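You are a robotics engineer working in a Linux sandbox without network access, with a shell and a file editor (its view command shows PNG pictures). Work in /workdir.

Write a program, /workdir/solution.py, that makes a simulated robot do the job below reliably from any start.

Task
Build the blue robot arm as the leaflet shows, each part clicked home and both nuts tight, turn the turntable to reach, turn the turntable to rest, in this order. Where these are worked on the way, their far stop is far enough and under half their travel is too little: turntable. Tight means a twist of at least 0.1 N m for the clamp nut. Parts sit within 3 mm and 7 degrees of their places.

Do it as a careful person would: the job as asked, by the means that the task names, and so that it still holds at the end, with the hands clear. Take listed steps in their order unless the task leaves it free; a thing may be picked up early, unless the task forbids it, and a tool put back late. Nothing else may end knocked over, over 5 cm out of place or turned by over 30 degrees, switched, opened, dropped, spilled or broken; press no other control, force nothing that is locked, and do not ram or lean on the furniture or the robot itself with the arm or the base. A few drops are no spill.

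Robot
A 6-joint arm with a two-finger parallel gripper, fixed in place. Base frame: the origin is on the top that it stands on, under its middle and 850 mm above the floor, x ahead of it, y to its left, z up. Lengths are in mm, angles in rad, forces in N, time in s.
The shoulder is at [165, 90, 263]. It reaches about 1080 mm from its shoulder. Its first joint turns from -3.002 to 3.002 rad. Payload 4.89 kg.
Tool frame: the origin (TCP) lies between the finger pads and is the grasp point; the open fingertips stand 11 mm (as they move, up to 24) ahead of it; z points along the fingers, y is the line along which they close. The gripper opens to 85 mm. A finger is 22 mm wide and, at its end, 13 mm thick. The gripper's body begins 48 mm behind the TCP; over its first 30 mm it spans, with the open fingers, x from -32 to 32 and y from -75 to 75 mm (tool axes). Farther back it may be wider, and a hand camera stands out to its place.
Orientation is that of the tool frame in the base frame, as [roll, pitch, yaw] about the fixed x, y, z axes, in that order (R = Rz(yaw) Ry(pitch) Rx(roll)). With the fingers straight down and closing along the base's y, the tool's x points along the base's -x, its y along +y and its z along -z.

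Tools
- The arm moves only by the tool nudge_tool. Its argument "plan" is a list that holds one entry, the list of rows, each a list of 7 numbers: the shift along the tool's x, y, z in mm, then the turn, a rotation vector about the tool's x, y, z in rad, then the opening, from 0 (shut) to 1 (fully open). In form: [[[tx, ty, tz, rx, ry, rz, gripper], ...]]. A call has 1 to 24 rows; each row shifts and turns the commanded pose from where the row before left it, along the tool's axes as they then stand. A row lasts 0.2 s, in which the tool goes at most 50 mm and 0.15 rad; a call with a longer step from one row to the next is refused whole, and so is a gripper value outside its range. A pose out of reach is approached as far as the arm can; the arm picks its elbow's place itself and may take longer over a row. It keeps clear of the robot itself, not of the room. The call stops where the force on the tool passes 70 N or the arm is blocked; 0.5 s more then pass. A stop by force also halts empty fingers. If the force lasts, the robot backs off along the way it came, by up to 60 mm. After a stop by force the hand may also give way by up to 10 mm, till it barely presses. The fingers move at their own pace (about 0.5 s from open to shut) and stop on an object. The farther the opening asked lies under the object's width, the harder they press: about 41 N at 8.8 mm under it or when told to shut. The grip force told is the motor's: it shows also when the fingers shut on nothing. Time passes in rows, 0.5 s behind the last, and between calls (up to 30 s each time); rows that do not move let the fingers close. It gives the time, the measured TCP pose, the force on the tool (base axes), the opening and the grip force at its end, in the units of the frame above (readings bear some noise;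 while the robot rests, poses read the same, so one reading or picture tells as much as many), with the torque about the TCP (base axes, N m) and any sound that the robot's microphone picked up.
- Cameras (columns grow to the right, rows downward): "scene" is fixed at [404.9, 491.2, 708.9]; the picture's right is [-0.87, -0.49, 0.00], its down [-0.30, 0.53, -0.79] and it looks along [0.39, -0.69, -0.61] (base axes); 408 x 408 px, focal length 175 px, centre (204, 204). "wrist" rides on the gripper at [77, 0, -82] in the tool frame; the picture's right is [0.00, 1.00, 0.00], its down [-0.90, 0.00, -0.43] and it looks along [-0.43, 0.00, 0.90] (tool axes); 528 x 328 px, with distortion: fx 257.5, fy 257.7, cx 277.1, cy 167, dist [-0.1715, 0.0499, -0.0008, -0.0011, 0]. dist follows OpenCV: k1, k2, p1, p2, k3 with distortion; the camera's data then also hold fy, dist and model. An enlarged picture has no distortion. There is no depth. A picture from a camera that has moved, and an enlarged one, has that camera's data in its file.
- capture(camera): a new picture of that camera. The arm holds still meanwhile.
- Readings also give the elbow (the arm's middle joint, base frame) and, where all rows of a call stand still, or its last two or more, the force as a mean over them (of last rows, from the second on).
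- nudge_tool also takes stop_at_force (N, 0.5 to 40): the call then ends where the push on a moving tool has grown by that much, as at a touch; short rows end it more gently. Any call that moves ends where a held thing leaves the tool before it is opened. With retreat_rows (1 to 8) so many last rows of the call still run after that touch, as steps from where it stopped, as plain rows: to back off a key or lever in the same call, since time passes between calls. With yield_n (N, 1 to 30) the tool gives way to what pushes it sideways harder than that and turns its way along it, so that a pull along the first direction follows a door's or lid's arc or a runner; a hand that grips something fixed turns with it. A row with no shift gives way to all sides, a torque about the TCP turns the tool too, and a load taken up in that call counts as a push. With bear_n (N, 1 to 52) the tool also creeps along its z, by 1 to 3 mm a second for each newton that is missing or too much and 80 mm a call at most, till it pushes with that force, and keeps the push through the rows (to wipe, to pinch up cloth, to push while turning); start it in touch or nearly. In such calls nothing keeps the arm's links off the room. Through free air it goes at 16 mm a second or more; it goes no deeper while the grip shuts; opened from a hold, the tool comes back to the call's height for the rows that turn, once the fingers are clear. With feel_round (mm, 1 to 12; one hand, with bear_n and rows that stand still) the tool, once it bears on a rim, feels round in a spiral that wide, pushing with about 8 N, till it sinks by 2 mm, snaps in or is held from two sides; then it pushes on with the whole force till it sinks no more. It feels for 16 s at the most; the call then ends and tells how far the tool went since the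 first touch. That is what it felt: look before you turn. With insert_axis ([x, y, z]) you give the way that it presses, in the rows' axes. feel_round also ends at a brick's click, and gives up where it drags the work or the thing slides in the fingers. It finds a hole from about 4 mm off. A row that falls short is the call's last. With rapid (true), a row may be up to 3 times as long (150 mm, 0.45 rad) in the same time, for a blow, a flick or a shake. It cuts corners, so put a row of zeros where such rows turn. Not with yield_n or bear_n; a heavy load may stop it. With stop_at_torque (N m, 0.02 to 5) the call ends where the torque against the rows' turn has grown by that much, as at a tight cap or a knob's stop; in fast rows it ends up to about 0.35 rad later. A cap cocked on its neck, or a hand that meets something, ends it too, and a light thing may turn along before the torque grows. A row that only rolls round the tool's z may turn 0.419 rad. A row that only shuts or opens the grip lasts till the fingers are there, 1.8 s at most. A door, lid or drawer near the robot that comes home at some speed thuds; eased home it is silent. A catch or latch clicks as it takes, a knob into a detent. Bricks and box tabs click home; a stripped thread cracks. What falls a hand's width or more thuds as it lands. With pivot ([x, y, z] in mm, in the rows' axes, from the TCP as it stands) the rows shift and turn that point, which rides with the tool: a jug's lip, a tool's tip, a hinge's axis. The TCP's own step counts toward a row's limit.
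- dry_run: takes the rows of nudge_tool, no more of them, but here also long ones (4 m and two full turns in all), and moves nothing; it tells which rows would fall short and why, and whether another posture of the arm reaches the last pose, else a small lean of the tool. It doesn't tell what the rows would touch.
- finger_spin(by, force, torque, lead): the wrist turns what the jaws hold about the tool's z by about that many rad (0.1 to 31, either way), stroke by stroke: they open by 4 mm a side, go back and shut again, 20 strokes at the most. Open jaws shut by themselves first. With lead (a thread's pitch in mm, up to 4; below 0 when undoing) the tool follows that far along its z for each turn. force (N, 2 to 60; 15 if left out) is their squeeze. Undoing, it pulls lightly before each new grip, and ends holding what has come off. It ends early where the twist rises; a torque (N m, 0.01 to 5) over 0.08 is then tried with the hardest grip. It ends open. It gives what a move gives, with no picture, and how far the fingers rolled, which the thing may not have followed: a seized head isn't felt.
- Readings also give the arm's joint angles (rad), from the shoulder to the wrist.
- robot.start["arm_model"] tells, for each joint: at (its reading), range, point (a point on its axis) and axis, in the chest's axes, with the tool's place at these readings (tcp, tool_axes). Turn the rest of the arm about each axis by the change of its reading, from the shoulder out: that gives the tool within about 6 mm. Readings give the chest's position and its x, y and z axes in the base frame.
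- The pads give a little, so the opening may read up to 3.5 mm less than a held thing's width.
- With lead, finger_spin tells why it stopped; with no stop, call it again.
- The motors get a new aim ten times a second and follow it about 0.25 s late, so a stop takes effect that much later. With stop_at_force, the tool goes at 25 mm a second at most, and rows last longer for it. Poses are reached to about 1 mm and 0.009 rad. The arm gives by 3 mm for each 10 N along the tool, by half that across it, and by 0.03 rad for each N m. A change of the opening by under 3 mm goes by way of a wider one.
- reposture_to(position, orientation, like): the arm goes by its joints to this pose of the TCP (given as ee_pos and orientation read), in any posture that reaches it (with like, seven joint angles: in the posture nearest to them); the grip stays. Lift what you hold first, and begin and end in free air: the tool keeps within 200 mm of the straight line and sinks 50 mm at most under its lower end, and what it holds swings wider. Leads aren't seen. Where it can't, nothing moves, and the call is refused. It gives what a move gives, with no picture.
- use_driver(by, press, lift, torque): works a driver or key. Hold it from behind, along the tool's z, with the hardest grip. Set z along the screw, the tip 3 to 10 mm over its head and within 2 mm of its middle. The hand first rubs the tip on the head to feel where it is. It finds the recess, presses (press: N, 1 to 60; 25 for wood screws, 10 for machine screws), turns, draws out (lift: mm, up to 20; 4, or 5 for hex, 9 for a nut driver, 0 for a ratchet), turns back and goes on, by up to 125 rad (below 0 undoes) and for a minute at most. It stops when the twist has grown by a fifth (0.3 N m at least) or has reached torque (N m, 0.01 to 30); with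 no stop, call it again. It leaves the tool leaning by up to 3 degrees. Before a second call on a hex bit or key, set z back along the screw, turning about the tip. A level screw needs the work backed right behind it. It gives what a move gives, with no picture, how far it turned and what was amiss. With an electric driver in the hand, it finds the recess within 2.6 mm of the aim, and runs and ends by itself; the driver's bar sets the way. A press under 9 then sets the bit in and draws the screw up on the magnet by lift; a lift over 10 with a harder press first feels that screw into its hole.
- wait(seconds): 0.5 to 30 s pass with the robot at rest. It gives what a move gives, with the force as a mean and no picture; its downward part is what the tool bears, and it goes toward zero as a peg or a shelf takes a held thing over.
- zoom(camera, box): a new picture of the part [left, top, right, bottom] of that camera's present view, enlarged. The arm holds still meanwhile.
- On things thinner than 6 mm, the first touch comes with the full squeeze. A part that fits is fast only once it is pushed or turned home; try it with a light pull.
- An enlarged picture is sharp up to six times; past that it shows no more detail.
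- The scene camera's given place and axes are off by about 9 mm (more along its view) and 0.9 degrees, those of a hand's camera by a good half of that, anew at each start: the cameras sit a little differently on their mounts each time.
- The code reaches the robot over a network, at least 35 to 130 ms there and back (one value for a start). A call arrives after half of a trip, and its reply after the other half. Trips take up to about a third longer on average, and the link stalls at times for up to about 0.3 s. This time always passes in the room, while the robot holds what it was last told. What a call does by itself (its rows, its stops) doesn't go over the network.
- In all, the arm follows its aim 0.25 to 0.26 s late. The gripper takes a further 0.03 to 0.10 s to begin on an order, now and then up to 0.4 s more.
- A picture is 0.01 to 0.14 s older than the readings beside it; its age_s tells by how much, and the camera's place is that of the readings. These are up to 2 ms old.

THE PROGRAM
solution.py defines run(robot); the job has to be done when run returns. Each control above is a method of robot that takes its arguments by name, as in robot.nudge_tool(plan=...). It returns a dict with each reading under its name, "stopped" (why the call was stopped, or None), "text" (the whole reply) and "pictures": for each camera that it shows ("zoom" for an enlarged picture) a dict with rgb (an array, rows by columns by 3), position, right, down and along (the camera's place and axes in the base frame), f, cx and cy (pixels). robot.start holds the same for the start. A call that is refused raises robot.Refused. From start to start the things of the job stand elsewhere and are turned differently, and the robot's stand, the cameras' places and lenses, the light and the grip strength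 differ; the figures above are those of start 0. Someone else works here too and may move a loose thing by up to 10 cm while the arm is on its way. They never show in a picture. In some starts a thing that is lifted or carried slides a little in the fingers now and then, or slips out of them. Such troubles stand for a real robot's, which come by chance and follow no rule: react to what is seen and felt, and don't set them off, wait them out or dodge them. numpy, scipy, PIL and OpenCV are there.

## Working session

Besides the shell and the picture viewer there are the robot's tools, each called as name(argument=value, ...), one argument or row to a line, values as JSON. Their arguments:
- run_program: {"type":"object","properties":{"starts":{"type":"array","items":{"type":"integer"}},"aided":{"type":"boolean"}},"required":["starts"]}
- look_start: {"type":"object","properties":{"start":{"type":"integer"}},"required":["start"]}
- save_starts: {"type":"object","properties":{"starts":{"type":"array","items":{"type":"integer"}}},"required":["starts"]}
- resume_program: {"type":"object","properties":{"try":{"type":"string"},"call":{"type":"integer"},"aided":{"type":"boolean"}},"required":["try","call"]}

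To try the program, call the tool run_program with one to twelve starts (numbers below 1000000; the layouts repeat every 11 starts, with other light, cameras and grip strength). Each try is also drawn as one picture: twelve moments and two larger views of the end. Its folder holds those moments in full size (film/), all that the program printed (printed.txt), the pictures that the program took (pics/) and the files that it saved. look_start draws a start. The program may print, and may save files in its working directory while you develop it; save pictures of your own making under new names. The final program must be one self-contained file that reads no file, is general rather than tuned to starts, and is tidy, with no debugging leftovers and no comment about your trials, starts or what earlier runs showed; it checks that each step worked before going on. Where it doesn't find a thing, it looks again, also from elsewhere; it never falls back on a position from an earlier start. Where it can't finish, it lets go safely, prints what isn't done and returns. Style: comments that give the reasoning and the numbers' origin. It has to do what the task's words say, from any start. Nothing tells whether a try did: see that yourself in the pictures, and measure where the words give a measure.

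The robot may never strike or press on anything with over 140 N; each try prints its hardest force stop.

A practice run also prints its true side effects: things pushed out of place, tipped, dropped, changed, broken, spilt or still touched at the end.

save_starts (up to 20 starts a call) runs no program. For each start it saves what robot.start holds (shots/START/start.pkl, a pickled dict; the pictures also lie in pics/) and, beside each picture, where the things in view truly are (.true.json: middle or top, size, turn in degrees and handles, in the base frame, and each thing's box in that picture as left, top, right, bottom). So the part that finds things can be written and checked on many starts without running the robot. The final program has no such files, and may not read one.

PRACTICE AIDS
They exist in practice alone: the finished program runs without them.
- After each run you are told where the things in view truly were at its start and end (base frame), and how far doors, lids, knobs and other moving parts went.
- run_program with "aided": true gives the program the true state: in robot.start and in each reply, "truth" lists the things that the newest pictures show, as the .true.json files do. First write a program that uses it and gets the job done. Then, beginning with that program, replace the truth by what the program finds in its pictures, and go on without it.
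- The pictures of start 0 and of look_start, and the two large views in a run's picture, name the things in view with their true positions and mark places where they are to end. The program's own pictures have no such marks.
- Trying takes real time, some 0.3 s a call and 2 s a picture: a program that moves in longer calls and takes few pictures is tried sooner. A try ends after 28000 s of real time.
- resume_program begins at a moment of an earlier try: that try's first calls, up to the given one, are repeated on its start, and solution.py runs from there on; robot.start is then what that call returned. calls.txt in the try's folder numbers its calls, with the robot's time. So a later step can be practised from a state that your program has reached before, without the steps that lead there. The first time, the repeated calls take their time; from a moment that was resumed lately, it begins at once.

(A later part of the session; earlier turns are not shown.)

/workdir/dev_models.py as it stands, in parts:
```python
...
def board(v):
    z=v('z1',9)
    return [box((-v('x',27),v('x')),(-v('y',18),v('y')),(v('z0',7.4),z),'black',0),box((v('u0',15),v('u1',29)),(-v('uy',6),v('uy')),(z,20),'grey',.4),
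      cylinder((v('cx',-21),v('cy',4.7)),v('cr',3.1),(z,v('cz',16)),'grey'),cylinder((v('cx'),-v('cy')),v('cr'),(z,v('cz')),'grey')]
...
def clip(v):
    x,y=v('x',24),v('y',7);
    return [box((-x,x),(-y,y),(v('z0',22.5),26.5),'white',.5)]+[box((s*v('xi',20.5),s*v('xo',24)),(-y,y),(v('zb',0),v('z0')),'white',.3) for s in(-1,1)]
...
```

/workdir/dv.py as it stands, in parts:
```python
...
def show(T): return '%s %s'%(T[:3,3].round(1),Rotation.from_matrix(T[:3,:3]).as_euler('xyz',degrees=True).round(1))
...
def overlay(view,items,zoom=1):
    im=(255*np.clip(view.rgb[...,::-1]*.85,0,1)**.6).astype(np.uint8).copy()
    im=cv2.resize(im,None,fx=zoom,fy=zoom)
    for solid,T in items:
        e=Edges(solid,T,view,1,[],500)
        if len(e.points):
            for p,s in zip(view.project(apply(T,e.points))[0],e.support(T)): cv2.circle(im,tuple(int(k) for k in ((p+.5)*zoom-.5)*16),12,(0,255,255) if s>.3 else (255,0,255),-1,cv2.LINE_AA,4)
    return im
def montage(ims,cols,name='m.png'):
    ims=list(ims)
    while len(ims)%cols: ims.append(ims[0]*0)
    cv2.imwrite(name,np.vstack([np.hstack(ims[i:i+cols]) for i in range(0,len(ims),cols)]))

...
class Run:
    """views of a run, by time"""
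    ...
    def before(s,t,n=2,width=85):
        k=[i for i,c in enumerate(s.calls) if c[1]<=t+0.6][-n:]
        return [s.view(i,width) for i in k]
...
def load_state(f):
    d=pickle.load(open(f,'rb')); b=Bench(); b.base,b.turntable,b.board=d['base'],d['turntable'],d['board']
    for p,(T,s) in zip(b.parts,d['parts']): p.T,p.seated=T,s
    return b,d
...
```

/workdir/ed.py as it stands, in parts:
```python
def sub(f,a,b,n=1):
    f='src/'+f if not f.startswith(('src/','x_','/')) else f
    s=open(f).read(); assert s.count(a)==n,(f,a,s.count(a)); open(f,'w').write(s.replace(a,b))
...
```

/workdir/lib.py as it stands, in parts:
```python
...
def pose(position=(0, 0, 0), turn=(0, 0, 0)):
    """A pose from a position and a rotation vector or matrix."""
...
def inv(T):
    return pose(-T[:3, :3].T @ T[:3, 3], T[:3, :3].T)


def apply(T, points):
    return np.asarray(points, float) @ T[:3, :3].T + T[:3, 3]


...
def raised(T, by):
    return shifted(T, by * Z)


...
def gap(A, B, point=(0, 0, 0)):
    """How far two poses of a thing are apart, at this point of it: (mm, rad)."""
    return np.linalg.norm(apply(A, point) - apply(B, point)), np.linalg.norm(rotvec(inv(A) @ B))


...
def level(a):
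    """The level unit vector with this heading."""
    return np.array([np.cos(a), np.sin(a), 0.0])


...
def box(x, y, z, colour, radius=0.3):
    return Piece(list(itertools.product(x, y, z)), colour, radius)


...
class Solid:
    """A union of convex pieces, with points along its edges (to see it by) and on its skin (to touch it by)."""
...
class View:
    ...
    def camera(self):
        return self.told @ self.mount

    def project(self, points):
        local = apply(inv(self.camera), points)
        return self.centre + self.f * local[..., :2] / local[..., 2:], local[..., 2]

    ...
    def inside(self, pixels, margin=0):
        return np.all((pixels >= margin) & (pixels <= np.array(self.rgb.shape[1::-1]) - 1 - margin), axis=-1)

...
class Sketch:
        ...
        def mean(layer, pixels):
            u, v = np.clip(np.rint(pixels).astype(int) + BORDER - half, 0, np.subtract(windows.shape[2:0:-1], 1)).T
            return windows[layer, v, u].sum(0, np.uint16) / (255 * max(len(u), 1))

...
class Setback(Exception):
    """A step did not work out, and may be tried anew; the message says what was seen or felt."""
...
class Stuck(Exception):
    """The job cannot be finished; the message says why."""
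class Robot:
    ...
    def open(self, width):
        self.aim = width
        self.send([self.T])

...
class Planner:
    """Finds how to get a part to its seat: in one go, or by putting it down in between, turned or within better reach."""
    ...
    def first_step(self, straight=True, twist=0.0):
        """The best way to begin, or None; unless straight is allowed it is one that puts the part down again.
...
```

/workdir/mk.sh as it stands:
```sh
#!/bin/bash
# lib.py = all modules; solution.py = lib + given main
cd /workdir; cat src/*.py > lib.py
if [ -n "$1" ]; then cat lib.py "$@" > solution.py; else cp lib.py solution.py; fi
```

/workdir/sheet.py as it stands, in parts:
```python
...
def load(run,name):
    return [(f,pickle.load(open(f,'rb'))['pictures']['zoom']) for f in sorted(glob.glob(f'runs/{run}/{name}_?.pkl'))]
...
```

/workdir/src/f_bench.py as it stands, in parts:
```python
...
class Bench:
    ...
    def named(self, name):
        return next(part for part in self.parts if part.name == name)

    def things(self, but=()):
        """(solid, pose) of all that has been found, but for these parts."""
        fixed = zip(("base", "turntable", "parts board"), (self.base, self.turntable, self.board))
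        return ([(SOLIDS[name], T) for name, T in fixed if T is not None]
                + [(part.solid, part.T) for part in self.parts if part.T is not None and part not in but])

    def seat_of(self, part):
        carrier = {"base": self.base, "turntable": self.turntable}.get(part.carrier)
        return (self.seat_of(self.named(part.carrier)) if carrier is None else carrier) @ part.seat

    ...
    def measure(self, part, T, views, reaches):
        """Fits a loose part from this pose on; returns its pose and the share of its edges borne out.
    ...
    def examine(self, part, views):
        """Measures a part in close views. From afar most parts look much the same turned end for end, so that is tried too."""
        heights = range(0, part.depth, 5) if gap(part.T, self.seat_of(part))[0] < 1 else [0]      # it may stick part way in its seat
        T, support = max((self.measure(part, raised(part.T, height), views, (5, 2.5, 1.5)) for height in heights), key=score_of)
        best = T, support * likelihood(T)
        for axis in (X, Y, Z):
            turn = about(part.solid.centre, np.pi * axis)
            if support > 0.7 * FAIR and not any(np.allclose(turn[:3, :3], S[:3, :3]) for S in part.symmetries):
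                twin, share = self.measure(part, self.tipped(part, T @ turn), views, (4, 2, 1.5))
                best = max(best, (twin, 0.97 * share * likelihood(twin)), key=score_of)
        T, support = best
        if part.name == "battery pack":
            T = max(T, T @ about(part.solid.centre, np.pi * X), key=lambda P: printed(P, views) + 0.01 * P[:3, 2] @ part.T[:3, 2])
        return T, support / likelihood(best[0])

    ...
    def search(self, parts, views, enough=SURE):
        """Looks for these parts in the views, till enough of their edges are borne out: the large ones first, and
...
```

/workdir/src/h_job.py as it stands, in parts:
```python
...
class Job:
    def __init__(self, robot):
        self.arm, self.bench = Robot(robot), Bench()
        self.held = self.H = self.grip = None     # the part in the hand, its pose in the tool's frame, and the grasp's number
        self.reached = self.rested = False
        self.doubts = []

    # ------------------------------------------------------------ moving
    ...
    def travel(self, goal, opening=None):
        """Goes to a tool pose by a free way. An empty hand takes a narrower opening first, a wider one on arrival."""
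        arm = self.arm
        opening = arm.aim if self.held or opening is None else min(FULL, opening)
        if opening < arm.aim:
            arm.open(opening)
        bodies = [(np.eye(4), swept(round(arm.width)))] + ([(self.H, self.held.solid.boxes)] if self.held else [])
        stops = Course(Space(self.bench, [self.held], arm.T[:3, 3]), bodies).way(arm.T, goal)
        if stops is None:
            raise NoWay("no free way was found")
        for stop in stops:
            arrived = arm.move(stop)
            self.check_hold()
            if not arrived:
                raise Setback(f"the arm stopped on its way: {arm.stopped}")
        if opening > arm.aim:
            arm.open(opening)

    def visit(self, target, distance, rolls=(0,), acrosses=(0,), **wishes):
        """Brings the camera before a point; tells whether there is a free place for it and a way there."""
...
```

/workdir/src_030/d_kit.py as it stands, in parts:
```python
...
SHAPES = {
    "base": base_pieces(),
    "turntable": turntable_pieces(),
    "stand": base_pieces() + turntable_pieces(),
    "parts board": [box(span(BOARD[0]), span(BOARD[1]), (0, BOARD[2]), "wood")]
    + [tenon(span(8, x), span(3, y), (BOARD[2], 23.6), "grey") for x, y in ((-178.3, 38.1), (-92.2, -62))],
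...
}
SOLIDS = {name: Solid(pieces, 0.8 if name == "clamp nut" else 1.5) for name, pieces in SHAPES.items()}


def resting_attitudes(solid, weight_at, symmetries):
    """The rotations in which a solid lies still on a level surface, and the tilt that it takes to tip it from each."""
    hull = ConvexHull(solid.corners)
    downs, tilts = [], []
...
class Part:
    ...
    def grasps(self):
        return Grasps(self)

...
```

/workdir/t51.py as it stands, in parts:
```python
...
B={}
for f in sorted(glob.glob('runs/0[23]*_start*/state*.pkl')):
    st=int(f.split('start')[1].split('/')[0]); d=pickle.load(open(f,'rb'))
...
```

```bash
cd /workdir && python -c "
import cv2,numpy as np
ims=[cv2.imread('runs/034_start%d/o%03d.jpg'%k) for k in ((26,35),(26,36),(27,37),(27,38),(62,39),(62,40))]
ims=[cv2.resize(i,(640,400)) for i in ims]
cv2.imwrite('m.png',np.vstack([np.hstack(ims[:2]),np.hstack(ims[2:4]),np.hstack(ims[4:])]))"; sed -n 200,221p src/d_kit.py; grep -c "slipped out" runs/0{28,29,30,31,32}_start*/log.txt | awk -F: '{n+=$2; t++} END {print n, t}'
```

```text
        nut("left clamp nut", -1),
        nut("right clamp nut", 1),
        Part("upper arm", "blue", "shoulder servo", (-10, -27.85, 21.4), 18,
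             [(span(19.9, -11.5), (-1, 32), (96.5, 108), 0), (span(11.9), span(6.5), (0.5, 21.5), 0),
              (span(11.5), span(6.9), (0.5, 21.5), 1)]),
        Part("elbow servo", "purple", "upper arm", (-11.5, 13.7, 101.1), 8,
             [(span(15.65), (-3.5, 14), (0.7, 16.3), 0), (span(15), span(14.8), (0.7, 16.3), 1), (span(15), span(14), (0, 17), 2)]),
        Part("servo clip", "white", "upper arm", (-11.5, 22, 96), 22,
             [(span(24.2), span(6.9), (8, 25.5), 0), (span(23), span(6.95), (22, 26), 1)], [pose(turn=np.pi * Z)]),
        Part("forearm", "green", "elbow servo", (-7.95, -24.25, 17.9), 18,
             [(span(11.4), span(6.9), (0.5, 21.4), 1), ((-89, -13), span(2.9), (1, 21.3), 1),
              (span(8, -101), span(2.9), (22, 36.8), 0), ((-89, -13), span(2.5), (0.4, 21.8), 2)]),
        Part("claw plate", "blue", "forearm", (-101, 0, 22), 18,
             [(span(11.4), span(6.9), (0.5, 21.4), 1), ((-63, -41), span(24.8), (0.5, 4), 1), (span(9, -26), span(15), (4.4, 12.7), 1),
              (span(11), span(6.5), (0, 21.9), 2), ((-63.7, -40), span(24), (0.5, 4), 0)]),
        Part("claw servo", "red", "claw plate", (-26.05, 0, 4.4), 9,
             [(span(5.5), span(16), (15.2, 17.6), 1), (span(5.95), span(11), (0.6, 20.7), 0)]),
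        finger("green", 1),
        finger("blue", -1),
    ]


17 41grep: runs/031_start*/log.txt: No such file or directory
```

View /workdir/m.png

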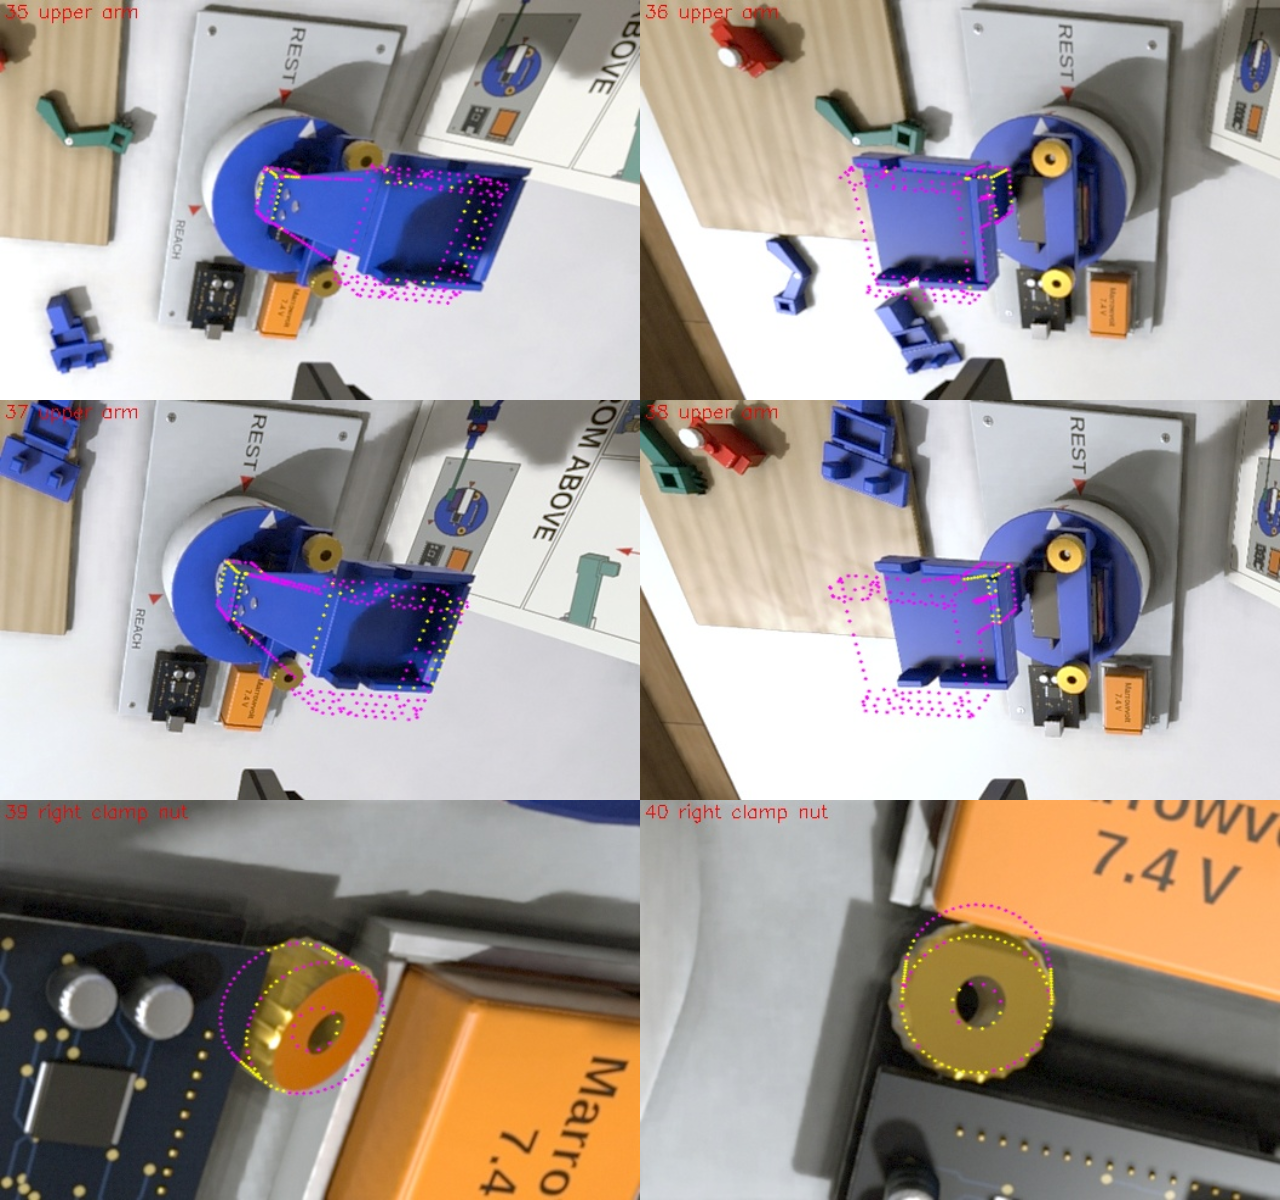

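```bash
cd /workdir && cat > t52.py <<'E'
from dv import *
ims=[]
for r,st,t in ((34,26,1119),(34,24,965),(34,27,1104)):
    R=Run(r,st); b,d=load_state(sorted(glob.glob(R.d+'/state*.pkl'))[0]); vs=R.before(t,23)
    for z in (0,30):
        xs,ys=np.arange(-620,-300,.5),np.arange(320,80,-.5); g=apply(b.board,np.dstack([*np.meshgrid(xs,ys),np.full((len(ys),len(xs)),z)]))
        v=max(vs,key=lambda v:v.inside(v.project(g[::8,::8])[0]).mean())
        px=v.project(g)[0].astype(np.float32); im=cv2.remap((255*np.clip(v.rgb[...,::-1]*.85,0,1)**.6).astype(np.uint8),px[...,0],px[...,1],cv2.INTER_LINEAR)
        for x in range(-600,-300,50): cv2.line(im,(int((x+620)*2),0),(int((x+620)*2),480),(0,255,0),1); cv2.putText(im,str(x),(int((x+620)*2),470),0,.4,(0,0,255))
        for y in range(100,320,50): cv2.line(im,(0,int((320-y)*2)),(640,int((320-y)*2)),(0,255,0),1); cv2.putText(im,str(y),(0,int((320-y)*2)),0,.4,(0,0,255))
        ims.append(im); print(apply(inv(b.board),v.camera[:3,3]))
montage(ims,2)
E
python t52.py
```

```text
[-538.55  167.68  373.18]
[-538.55  167.68  373.18]
[-532.11  162.    382.17]
[-532.11  162.    382.17]
[-549.97  165.61  382.41]
[-549.97  165.61  382.41]
```

View /workdir/m.png

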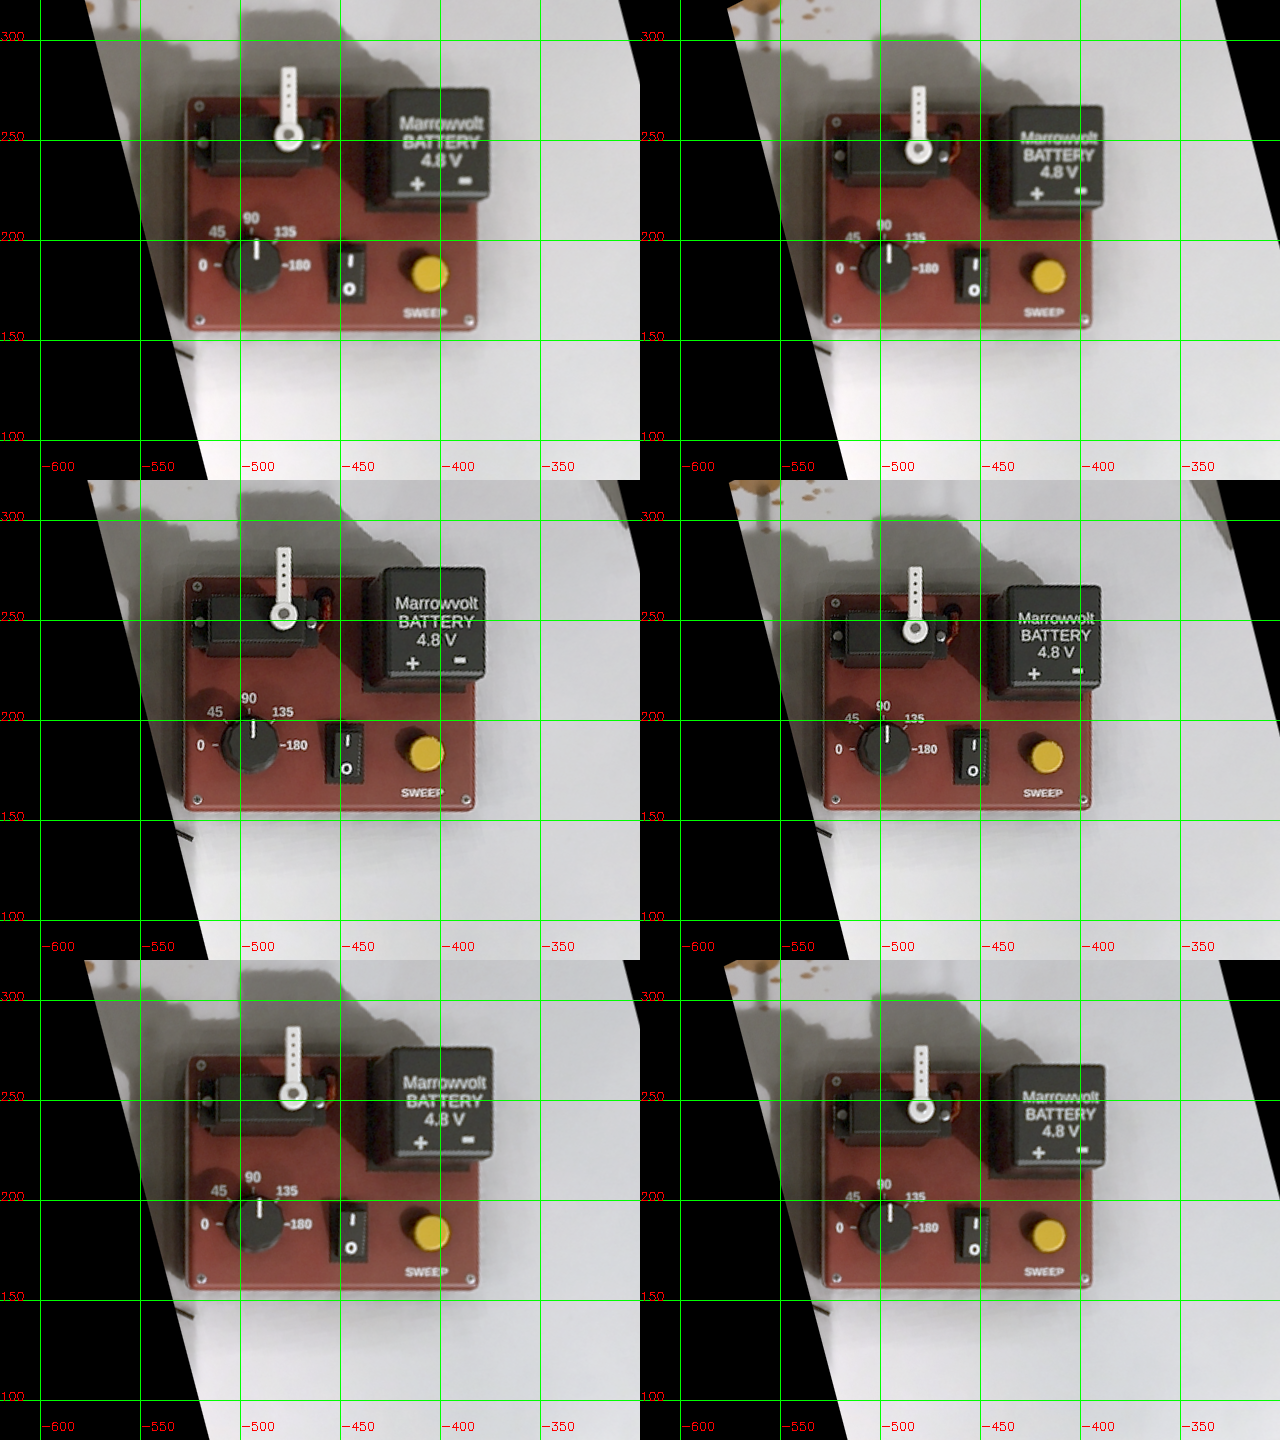

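```bash
cd /workdir && cp -r src src_034 && python - <<'E'
from ed import *
sub('src/d_kit.py','''SOLIDS = {name: Solid(pieces, 0.8 if name == "clamp nut" else 1.5) for name, pieces in SHAPES.items()}
''','''SOLIDS = {name: Solid(pieces, 0.8 if name == "clamp nut" else 1.5) for name, pieces in SHAPES.items()}

# The room that the servo tester takes, from the middle of the parts board. It is not to be touched, and its yellow
# button and black servo must not be taken for parts.
TESTER = Solid([box((-535, -388), (150, 280), (0, 70), "red")], 5)
''')
sub('src/f_bench.py','''        fixed = zip(("base", "turntable", "parts board"), (self.base, self.turntable, self.board))
        return ([(SOLIDS[name], T) for name, T in fixed if T is not None]
                + [(part.solid, part.T) for part in self.parts if part.T is not None and part not in but])
''','''        fixed = [(SOLIDS["base"], self.base), (SOLIDS["turntable"], self.turntable),
                 (SOLIDS["parts board"], self.board), (TESTER, self.board)]
        loose = [(part.solid, part.T) for part in self.parts if part not in but]
        return [(solid, T) for solid, T in fixed + loose if T is not None]
''')
sub('src/f_bench.py','''        heights = range(0, part.depth, 5) if gap(part.T, self.seat_of(part))[0] < 1 else [0]      # it may stick part way in its seat
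        T, support = max((self.measure(part, raised(part.T, height), views, (5, 2.5, 1.5)) for height in heights), key=score_of)
''','''        guesses = [part.T]
        if gap(part.T, self.seat_of(part))[0] < 1:        # it may stick part way in its seat, and lean by its play there
            leans = [0 * X] + [0.1 * level(k * np.pi / 3) for k in range(6)]
            guesses = [raised(part.T @ pose(turn=lean), height) for height in range(0, part.depth, 5) for lean in leans]
        T, support = max((self.measure(part, guess, views, (5, 2.5, 1.5)) for guess in guesses), key=score_of)
''')
E
./mk.sh; cat > t53.py <<'E'
from dv import *
ims=[]
for r,st,t,name,f in ((34,26,924,'upper arm','state0914'),(34,27,906,'upper arm','state0897'),(34,24,289,'shoulder servo','state0281')):
    R=Run(r,st); b,d=load_state(R.d+'/'+f+'.pkl'); vs=R.before(t,2); p=b.named(name); p.T=b.seat_of(p); t0=time.time()
    T,s=b.examine(p,vs); print(name,round(s,2),show(inv(b.seat_of(p))@T),apply(T,p.solid.centre),time.time()-t0); ims+=[cv2.resize(overlay(v,[(p.solid,T)]),(640,400)) for v in vs]
    p.T=T; t0=time.time(); pl=Planner(b,p); stp=pl.first_step(); print(stp and (stp.straight,stp.cost,p.grasps.width[stp.g]),time.time()-t0)
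montage(ims,2)
R=Run(34,24); b,d=load_state(R.d+'/state0791.pkl'); p=b.named('right clamp nut'); p.T=None
print(b.search([p],R.before(980,2)))
print(b.search([p],R.before(965,23)),p.T is not None and p.middle)
E
python t53.py
```

```text
upper arm 0.41 [ 0.8 -0.2  1.9] [-4.1 -5.1  0.5] [844.62 201.64 144.52] 4.480658531188965
(True, np.float64(1.630783584028763), np.float64(39.8)) 2.681964874267578
upper arm 0.42 [0.3 0.1 2.1] [-4.2 -4.8  0.5] [845.14 201.8  144.82] 4.6132471561431885
(True, np.float64(1.6319251526977792), np.float64(39.8)) 1.0131700038909912
shoulder servo 0.21 [-6.3 -2.9  1.3] [ 3.  13.1 -6. ] [866.83 203.51  88.44] 3.335270881652832
(True, np.float64(4.983958816817372), np.float64(36.7)) 2.574578285217285Traceback (most recent call last):
  File "/workdir/t53.py", line 8, in <module>
    R=Run(34,24); b,d=load_state(R.d+'/state0791.pkl'); p=b.named('right clamp nut'); p.T=None
                      ~~~~~~~~~~^^^^^^^^^^^^^^^^^^^^^^
  File "/workdir/dv.py", line 52, in load_state
    d=pickle.load(open(f,'rb')); b=Bench(); b.base,b.turntable,b.board=d['base'],d['turntable'],d['board']
                  ~~~~^^^^^^^^
FileNotFoundError: [Errno 2] No such file or directory: '/workdir/runs/034_start24/state0791.pkl'
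```

View /workdir/m.png

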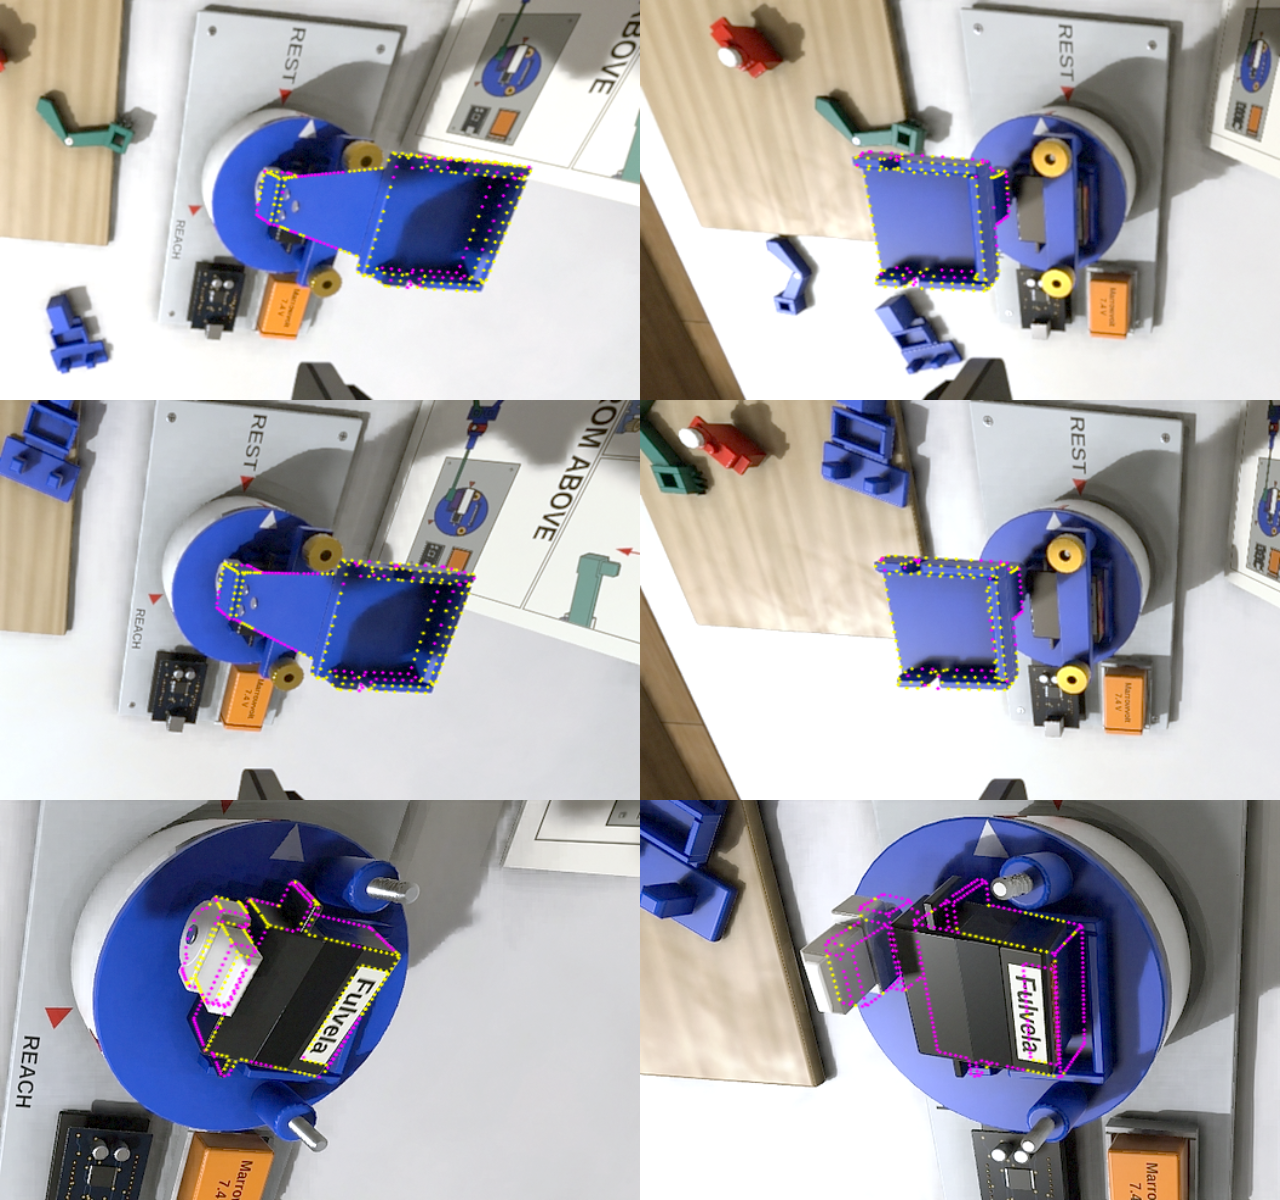

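```bash
cd /workdir && ls runs/034_start24/*.pkl | head -8; python - <<'E'
from ed import *
sub('src/h_job.py','''            if not arrived:
                raise Setback(f"the arm stopped on its way: {arm.stopped}")
''','''            if not arrived:
                self.knocks += "force" in arm.stopped
                if self.knocks > 2:
                    raise Stuck("the arm keeps meeting something that has not been seen")
                raise Setback(f"the arm stopped on its way: {arm.stopped}")
''')
sub('src/h_job.py','''        self.doubts = []
''','''        self.knocks, self.doubts = 0, []
''')
E
./mk.sh; cat > t53.py <<'E'
from dv import *
R=Run(34,24); b,d=load_state(sorted(glob.glob(R.d+'/state07*.pkl'))[-1]); p=b.named('right clamp nut'); p.T=None
print(b.search([p],R.before(980,2)))
print(b.search([p],R.before(965,23)),p.T is not None and p.middle)
E
python t53.py
```

```text
runs/034_start24/state0230.pkl
runs/034_start24/state0281.pkl
runs/034_start24/state0328.pkl
runs/034_start24/state0377.pkl
runs/034_start24/state0515.pkl
runs/034_start24/state0790.pkl
runs/034_start24/state1042.pkl
runs/034_start24/state1093.pkl
{<dv.Part object at 0x7f72312b4dd0>: 0.0}
{<dv.Part object at 0x7f72312b4dd0>: np.float64(0.32393162710782514)} [973.35 199.05  16.22]
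```

```bash
cd /workdir; python - <<'E'
import ast,re,collections
s=open('lib.py').read(); t=ast.parse(s)
names=collections.Counter(re.findall(r'[A-Za-z_]\w*',re.sub(r'#.*','',s)))
for n in ast.walk(t):
    if isinstance(n,(ast.FunctionDef,ast.ClassDef)) and names[n.name]<2: print('unused',n.name)
    if isinstance(n,ast.Name) and isinstance(n.ctx,ast.Store) and names[n.id]<2: print('unused var',n.id,n.lineno)
    if isinstance(n,ast.Attribute) and isinstance(n.ctx,ast.Store) and names[n.attr]<2: print('unused attr',n.attr)
    if isinstance(n,ast.FunctionDef):
        used={m.id for m in ast.walk(n) if isinstance(m,ast.Name) and isinstance(m.ctx,ast.Load)}
        for a in n.args.args:
            if a.arg not in used and a.arg!='self': print('unused arg',n.name,a.arg)
        for m in ast.walk(n):
            if isinstance(m,ast.Name) and isinstance(m.ctx,ast.Store) and m.id not in used and m.id!='_': print('unused local',n.name,m.id)
L=s.split('\n'); print(len(L),[(k,sum(len(l)>k for l in L)) for k in (100,110,120,125,130,135)])
print([ (i+1,l.strip()[:80]) for i,l in enumerate(L) if re.search(r'trial|\bstart \d|\bruns?\b|debug|earlier|tried',l) and ('#' in l or '"""' in l)])
E
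cat src/b_solid.py; sed -n 1,95p src/c_vision.py
```

```text
2429 [(100, 367), (110, 227), (120, 85), (125, 43), (130, 17), (135, 6)]
[(436, 'a few long lines which happen to run along it count for little."""'), (554, '# A patch that is too large may be several things that touch: its ends are tried'), (903, '"""A step did not work out, and may be tried anew; the message says what was see'), (1221, '"""Measures a part in close views. From afar most parts look much the same turne'), (2250, '# It runs freely for 6 turns, of which a call makes 2 or 3. On the bar the twist')]
# ---------------------------------------------------------------- solids

# Those up to black are rare enough on the bench to tell a part from its background.
COLOURS = ["blue", "green", "red", "purple", "orange", "gold", "black", "brass", "white", "grey", "wood", "hole", "hand"]


class Piece:
    """A convex piece of a solid: its corners, colour and the radius that its edges are rounded by.

    A piece of colour "hole" stands for the mouth of a bore: it is seen, but cannot be touched.
    """

    def __init__(self, corners, colour, radius=0.3):
        self.corners, self.colour, self.radius = np.array(corners, float), colour, radius

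    def moved(self, T):
        return Piece(apply(T, self.corners), self.colour, self.radius)

    def faces_and_edges(self):
        hull = ConvexHull(self.corners)
        planes = hull.equations
        edges = []
        for i, (simplex, neighbours) in enumerate(zip(hull.simplices, hull.neighbors)):
            for k, j in enumerate(neighbours):
                if j > i and planes[i, :3] @ planes[j, :3] < 0.9999:
                    edges.append((*np.delete(simplex, k), planes[i, :3], planes[j, :3]))
        first = np.unique(planes.round(4) + 0.0, axis=0, return_index=True)[1]
        return planes[first], edges, self.corners[hull.simplices]


def box(x, y, z, colour, radius=0.3):
    return Piece(list(itertools.product(x, y, z)), colour, radius)


def prism(outline, span, colour, axis=2, radius=0.3):
    """An outline in the two other axes, drawn out over span along this axis."""
    return Piece([np.insert(np.array(p, float), axis, h) for p in outline for h in span], colour, radius)


def cylinder(centre, r, span, colour, axis=2, radius=0.2, sides=20):
    a = np.arange(sides) * 2 * np.pi / sides
    r = r * 2 / (1 + np.cos(np.pi / sides))       # the polygon straddles the circle
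    return prism(np.add(centre, r * np.column_stack([np.cos(a), np.sin(a)])), span, colour, axis, radius)


def tenon(x, y, z, colour, chamfer=1.5, rise=2.5):
    """A box whose top is chamfered all round."""
    top = [(x[0] + chamfer, x[1] - chamfer), (y[0] + chamfer, y[1] - chamfer), (z[1],)]
    return Piece(list(itertools.product(x, y, (z[0], z[1] - rise))) + list(itertools.product(*top)), colour)


def wall(axis, inner, outer, span, z, colour, lead=(1.3, 2.0)):
    """A pocket's wall between inner and outer along this level axis, its inner top edge cut off as a lead-in."""
    step = np.sign(outer - inner) * lead[0]
    section = [(inner, z[0]), (outer, z[0]), (outer, z[1]), (inner + step, z[1]), (inner, z[1] - lead[1])]
    return prism(section, span, colour, 1 - axis, radius=0.2)


class Solid:
    """A union of convex pieces, with points along its edges (to see it by) and on its skin (to touch it by)."""

    def __init__(self, pieces, spacing=1.5):
        self.pieces = pieces
        planes, rows, triangles = [], [], []
        for k, piece in enumerate(pieces):
            faces, edges, facets = piece.faces_and_edges()
            planes.append(faces)
            if piece.colour != "hole":
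                triangles.extend(facets)
            for i, j, n1, n2 in edges:
                a, b = piece.corners[i], piece.corners[j]
                length = np.linalg.norm(b - a)
                count = max(1, int(length / spacing))
                for t in (np.arange(count) + 0.5) / count:
                    rows.append([*(a + t * (b - a)), *(b - a) / length, *n1, *n2, piece.radius, k, i, j, t])
        self.starts = np.cumsum([0] + [len(p) for p in planes[:-1]])
        self.planes = np.vstack(planes).astype(np.float32)
        self.owner = np.repeat(np.arange(len(pieces)), [len(p) for p in planes])
        self.colours = np.array([COLOURS.index(p.colour) for p in pieces])
        self.corners = np.vstack([p.corners for p in pieces])
        self.low, self.high = self.corners.min(0), self.corners.max(0)
        self.centre = (self.low + self.high) / 2
        self.reach = np.linalg.norm(self.corners - self.centre, axis=1).max()
        rows = np.array(rows)
        self.edges = rows[self.distance(rows[:, :3]) > -0.05]
        self.triangles = np.array(triangles)
        self.boxes = np.array([(p.corners.min(0), p.corners.max(0)) for p in pieces])

    def skin(self):
        """Points about 2 mm apart all over the surface."""
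        points = []
        for a, b, c in self.triangles:
            n = int(max(np.linalg.norm(b - a), np.linalg.norm(c - a), np.linalg.norm(c - b)) / 2) + 1
            u, v = np.nonzero(np.add.outer(np.arange(n + 1), np.arange(n + 1)) <= n)
            points.append(a + np.outer(u / n, b - a) + np.outer(v / n, c - a))
        points = np.vstack(points)
        points = points[np.unique(np.floor(points / 1.5 + 0.123), axis=0, return_index=True)[1]]
        return np.vstack([points[self.distance(points) > -0.05], self.corners])

    def distance(self, points):
        """From the surface, below 0 inside; near edges it is a little less than the true one."""
        heights = np.asarray(points, np.float32) @ self.planes[:, :3].T + self.planes[:, 3]
        return np.maximum.reduceat(heights, self.starts, axis=1).min(1)

    def cast(self, origin, rays, shrink=0.0):
        """Where unit rays from origin first meet the solid: their length (inf for a miss) and the face's number."""
        height = (self.planes[:, :3] @ origin + self.planes[:, 3] + shrink).astype(np.float32)
        slope = self.planes[:, :3] @ rays.T.astype(np.float32)
        slope[slope == 0] = 1e-9
        t = -height[:, None] / slope
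        entering = np.where(slope < 0, t, np.float32(0))
        enter = np.maximum.reduceat(entering, self.starts)
        leave = np.minimum.reduceat(np.where(slope < 0, np.float32(np.inf), t), self.starts)
        enter[(enter > leave) | (enter <= 0)] = np.inf
        length = enter.min(0)
        face = np.argmax((entering == length) & (self.owner[:, None] == enter.argmin(0)), axis=0)
        return length, face


# ---------------------------------------------------------------- pictures

# Middle hue and its half width (degrees), then the saturations between which the colour becomes sure.
HUES = {"blue": (229, 17, 0.18, 0.5), "green": (163, 28, 0.15, 0.45), "red": (1, 11, 0.35, 0.65),
        "purple": (270, 22, 0.15, 0.45), "orange": (26, 11, 0.6, 0.8), "gold": (41, 11, 0.64, 0.8),
        "wood": (33, 14, 0.15, 0.3)}


def ramp(x, zero, one):
    return np.clip((x - zero) / (one - zero), 0, 1)


def colour_maps(rgb):
    """For each pixel of a white-balanced picture (the bench reads 1), how well it goes with each of COLOURS (0 to 255)."""
    hue, saturation, value = cv2.split(cv2.cvtColor(rgb + np.float32(0.01), cv2.COLOR_RGB2HSV))
    maps = np.full(rgb.shape[:2] + (len(COLOURS),), 255, np.uint8)
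    vivid = saturation * np.clip(0.6 + 0.45 * value, 1, 1.3)        # strong light washes colours out
    lit = 255 * ramp(value, 0.02, 0.05)
    for name, (middle, width, pale, strong) in HUES.items():
        off = np.abs((hue - middle + 180) % 360 - 180)
        maps[..., COLOURS.index(name)] = ramp(off, 1.5 * width, 0.8 * width) * ramp(vivid, pale, strong) * lit
    plain = ramp(saturation, 0.5, 0.3)
    maps[..., COLOURS.index("black")] = 255 * np.maximum(ramp(value, 0.3, 0.12), 0.3 * plain)
    maps[..., COLOURS.index("white")] = 255 * plain * ramp(value, 0.08, 0.25)
    maps[..., COLOURS.index("grey")] = 255 * np.maximum(plain, 0.3)
    # Brass is golden only in places; elsewhere it gleams or mirrors the bench.
    sheen = np.maximum(0.7 * ramp(abs(hue - 44), 24, 14) * ramp(saturation, 0.05, 0.2), 0.3 * plain)
    maps[..., COLOURS.index("brass")] = np.maximum(maps[..., COLOURS.index("gold")], 255 * sheen)
    return maps


def white_of(rgb):
    """How the white bench reads in a picture: the bright ones among its pale pixels, short of glare."""
    pixels = rgb[::3, ::3].reshape(-1, 3).astype(float)
    pixels = pixels[(pixels.min(1) > 0.6 * pixels.max(1)) & (pixels.max(1) < 254)]
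    if len(pixels) < 50:
        return np.full(3, 200.0)
    return np.median(pixels[np.argsort(pixels.sum(1))[int(0.6 * len(pixels)):int(0.9 * len(pixels))]], 0)


class View:
    """An enlarged picture (these have no distortion) with its camera's pose."""

    def __init__(self, picture, mount, white):
        self.rgb = picture["rgb"].astype(np.float32) / np.asarray(white, np.float32)
        self.f = picture["f"]
        self.centre = np.array([picture["cx"], picture["cy"]]) - 0.5      # a pixel's middle is at its number
        self.centre_pixel = np.array(self.rgb.shape[1::-1]) / 2
        self.told = pose(picture["position"], axes(picture["along"], np.asarray(picture["right"], float)))
        self.mount = mount
        self.hand = None              # (solid, pose) of the fingers, which hide a part of the picture
        self.levels = {}

    @property
    def camera(self):
        return self.told @ self.mount

    def project(self, points):
        local = apply(inv(self.camera), points)
        return self.centre + self.f * local[..., :2] / local[..., 2:], local[..., 2]

    def rays(self, pixels):
        flat = (np.asarray(pixels, float) - self.centre) / self.f
        return unit(np.concatenate([flat, np.ones_like(flat[..., :1])], -1)) @ self.camera[:3, :3].T

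    def on_plane(self, pixels, z):
        rays, origin = self.rays(pixels), self.camera[:3, 3]
        return origin + rays * (z - origin[2]) / rays[..., 2:]

    def inside(self, pixels, margin=0):
        return np.all((pixels >= margin) & (pixels <= np.array(self.rgb.shape[1::-1]) - 1 - margin), axis=-1)

    def scale(self, point):
        """Pixels for each mm at this point."""
        return self.f / self.project(point)[1]

    def blurred(self, step):
        """Tones and colour maps, smoothed for reading at every step-th pixel."""
        if step not in self.levels:
            soft = cv2.GaussianBlur(self.rgb, (0, 0), 0.7 * step)
            self.levels[step] = soft, colour_maps(soft)
        return self.levels[step]


def sample(image, pixels):
    pixels = pixels.astype(np.float32)
    return cv2.remap(image, pixels[..., 0], pixels[..., 1], cv2.INTER_LINEAR, borderMode=cv2.BORDER_REPLICATE)


def lookup(maps, pixels, channel):
    u = np.clip(np.rint(pixels[..., 0]).astype(int), 0, maps.shape[1] - 1)
    v = np.clip(np.rint(pixels[..., 1]).astype(int), 0, maps.shape[0] - 1)
    return maps[v, u, channel] / 255
```

```bash
cd /workdir && sed -n 260,362p src/c_vision.py; sed -n 66,76p src/g_plan.py
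```

```text
def calibrate(solid, T, views):
    """Finds the camera's true pose in its told one, from views all round a solid that stands on the bench.

    The views' common mount is changed in place. Returns the solid's pose and each view's share of edges borne out.
    """
    def alone(view):
        """The solid's pose as this view has it: views rolled against each other may disagree by 4 cm."""
        guesses = T, Sketch(view, 3).match(solid, T)[0]
        return max((fit(solid, P, [view], WIDELY, loose=(12, 12, 12, 0.02, 0.02, 0.05)) for P in guesses), key=score_of)[0]

    mount = views[0].mount
    stiffness = 1 / np.square([6, 6, 12, 0.02, 0.02, 0.02, 50, 50, 1])      # the told pose's errors; the solid is free
    for reach in (40, 6, 3, 1.5, 1):
        found = [Edges(solid, T, view, reach, (), 700) if reach < 40 else Edges(solid, alone(view), view, 1.5, (), 700) for view in views]
        for spread in reach * SPREADS:
            A, b = np.diag(stiffness), -stiffness * np.r_[mount[:3, 3], rotvec(mount), np.zeros(3)]
            for edges in found:
                miss, weight, lever = edges.pulls(T, spread)
                points, camera = apply(T, edges.points), edges.view.camera
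                J = np.hstack([-lever @ camera[:3, :3], -np.cross(points - camera[:3, 3], lever) @ camera[:3, :3],
                               lever[:, :2], np.cross(points - T[:3, 3], lever)[:, 2:]])
                A += ALIKE * J.T @ (J * weight[:, None])
                b += ALIKE * J.T @ (weight * miss)
            step = np.linalg.solve(A, b)
            mount[:] = mount @ pose(step[:3], step[3:6])
            T = twisted(T, np.r_[step[6:8], 0, 0, 0, step[8]], T[:3, 3])
    return T, [borne_out([edges], T) for edges in found]


# ---------------------------------------------------------------- searching pictures for solids

BINS = 8          # directions of edges that are told apart
WINDOW = 18       # how far round a seed is searched, in a sketch's pixels
BORDER = 90       # room round a sketch for a window and the longest part


class Sketch:
    """A view brought down to about one pixel for each grain (mm): its edges by direction, and its colours."""

    def __init__(self, view, grain):
        self.view, self.grain = view, grain
        self.shrink = min(1.0, 1 / (grain * view.scale(view.on_plane(view.centre_pixel, 0))))
        soft = cv2.GaussianBlur(view.rgb, (0, 0), 0.5 / self.shrink)
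        small = cv2.resize(soft, None, fx=self.shrink, fy=self.shrink, interpolation=cv2.INTER_LINEAR)
        tones = np.sqrt(small + np.float32(0.02))
        du, dv = (cv2.Sobel(tones, -1, *order) / 4 for order in ((1, 0), (0, 1)))
        uu, uv, vv = (du * du).sum(2), (du * dv).sum(2), (dv * dv).sum(2)
        strength = uu + vv + 0.04 ** 2
        layers = [cv2.dilate(np.maximum((np.cos(a) * (uu - vv) + 2 * np.sin(a) * uv) / strength, 0).astype(np.float32),
                             np.ones((3, 3))) for a in 2 * np.pi * np.arange(BINS) / BINS]
        self.colours = colour_maps(small) / np.float32(255)
        layers = [cv2.blur(layer, (2, 2)) for layer in layers] + list(np.moveaxis(self.colours, 2, 0))
        # Beyond the picture's border all that can be said is "perhaps".
        self.layers = np.pad(np.uint8(np.multiply(layers, 255)), [(0, 0), (BORDER,) * 2, (BORDER,) * 2], constant_values=77)
        self.middle = np.array(small.shape[1::-1]) // 2

    def pixels(self, points):
        return (self.view.project(points)[0] + 0.5) * self.shrink - 0.5

    def rays_end(self, pixels, z):
        return self.view.on_plane((np.asarray(pixels, float) + 0.5) / self.shrink - 0.5, z)

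    def blobs(self, colour, area):
        """Seeds on the patches of this colour that may hold a thing which shows about area (mm2) of it."""
        mask = cv2.morphologyEx(np.uint8(self.colours[..., COLOURS.index(colour)] > 0.5), cv2.MORPH_CLOSE, np.ones((3, 3)))
        count, labels, stats, _ = cv2.connectedComponentsWithStats(mask)
        seeds = []
        for k in range(1, count):
            share = stats[k, cv2.CC_STAT_AREA] * self.grain ** 2 / area
            if 0.2 < share < 8:
                spots = np.argwhere(labels == k)[:, ::-1]
                # A patch that is too large may be several things that touch: its ends are tried too.
                offsets = spots - spots.mean(0)
                along = offsets @ np.linalg.eigh(offsets.T @ offsets)[1][:, 1]
                shares = np.array_split(spots[np.argsort(along)], int(share + 0.6)) if share > 1.4 else []
                seeds += [part.mean(0) for part in [spots] + shares]
        return seeds

    def match(self, solid, T, anywhere=False):
        """The pose at which the solid fits best if it is shifted a little (or anywhere) from this one, and how well."""
        half, stride = (self.middle, 2) if anywhere else (np.array([WINDOW, WINDOW]), 1)
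        windows = np.lib.stride_tricks.sliding_window_view(self.layers, 2 * half[::-1] + 1, (1, 2))[..., ::stride, ::stride]
        origin = self.view.camera[:3, 3]
        index, points, across, colours = outline(solid, apply(inv(T), origin), 80 if anywhere else 120, 1.5)
        points, across = apply(T, points), across @ T[:3, :3].T
        here = self.pixels(points)
        du, dv = (self.pixels(points + solid.edges[index, 3:6] @ T[:3, :3].T) - here).T
        direction = np.rint(np.arctan2(du, -dv) * BINS / np.pi).astype(int) % BINS

        def mean(layer, pixels):
            u, v = np.clip(np.rint(pixels).astype(int) + BORDER - half, 0, np.subtract(windows.shape[2:0:-1], 1)).T
            return windows[layer, v, u].sum(0, np.uint16) / (255 * max(len(u), 1))

        beside = np.stack([self.pixels(points + side * max(1.5, self.grain) * across) for side in (-1, 1)], 1)
        own, known = colours.max(1), colours >= 0
        rim = ~known[:, 1] & (own >= 0) & (own <= COLOURS.index("black"))
        score = (mean(direction, here) * (0.25 + 0.75 * mean(BINS + colours[known], beside[known]))
                 * (1 - 0.6 * mean(BINS + own[rim], 2 * beside[rim, 1] - here[rim])))
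        v, u = np.unravel_index(score.argmax(), score.shape)
        middle = apply(T, solid.centre)
        return shifted(T, self.rays_end(self.pixels(middle) + (stride * u, stride * v) - half, middle[2]) - middle), score[v, u]
    return T


def overhead(T):
    """A tool pose over this one and above all the work, which stands up to 265 mm high."""
    return within_reach(raised(T, 380 - T[2, 3]))


class Space:
    """The free room over the bench, with these parts left out and more (solid, pose) pairs put in.
```

```bash
cd /workdir && cat > t54.py <<'E'
import sys,time,pickle,glob
for src in ('src_034','src'):
    g={}; exec(''.join(open(f).read() for f in sorted(glob.glob(src+'/*.py'))),g)
    d=pickle.load(open('runs/034_start24/state0230.pkl','rb')); b=g['Bench'](); b.base,b.turntable,b.board=d['base'],d['turntable'],d['board']
    for p,(T,s) in zip(b.parts,d['parts']): p.T,p.seated=T,s
    g['Space'](b); t=time.time()
    for _ in range(10): g['Space'](b)
    t1=time.time()-t; t=time.time(); out=[]
    for p in b.loose(): s=g['Planner'](b,p).first_step(); out.append(s and round(float(s.cost),2))
    print(src,round(t1/10,3),round(time.time()-t,1),out)
E
python t54.py; ./mk.sh x_log.py
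```

```text
src_034 0.027 15.3 [3.02, 0.79, 2.74, 2.24, 10.43, 1.71, 0.72, 0.84, 0.8, 0.61, 2.91, 3.05]
src 0.044 16.1 [3.02, 0.79, 2.74, 2.24, 10.43, 1.71, 0.72, 0.84, 0.8, 0.61, 2.91, 3.05]
```

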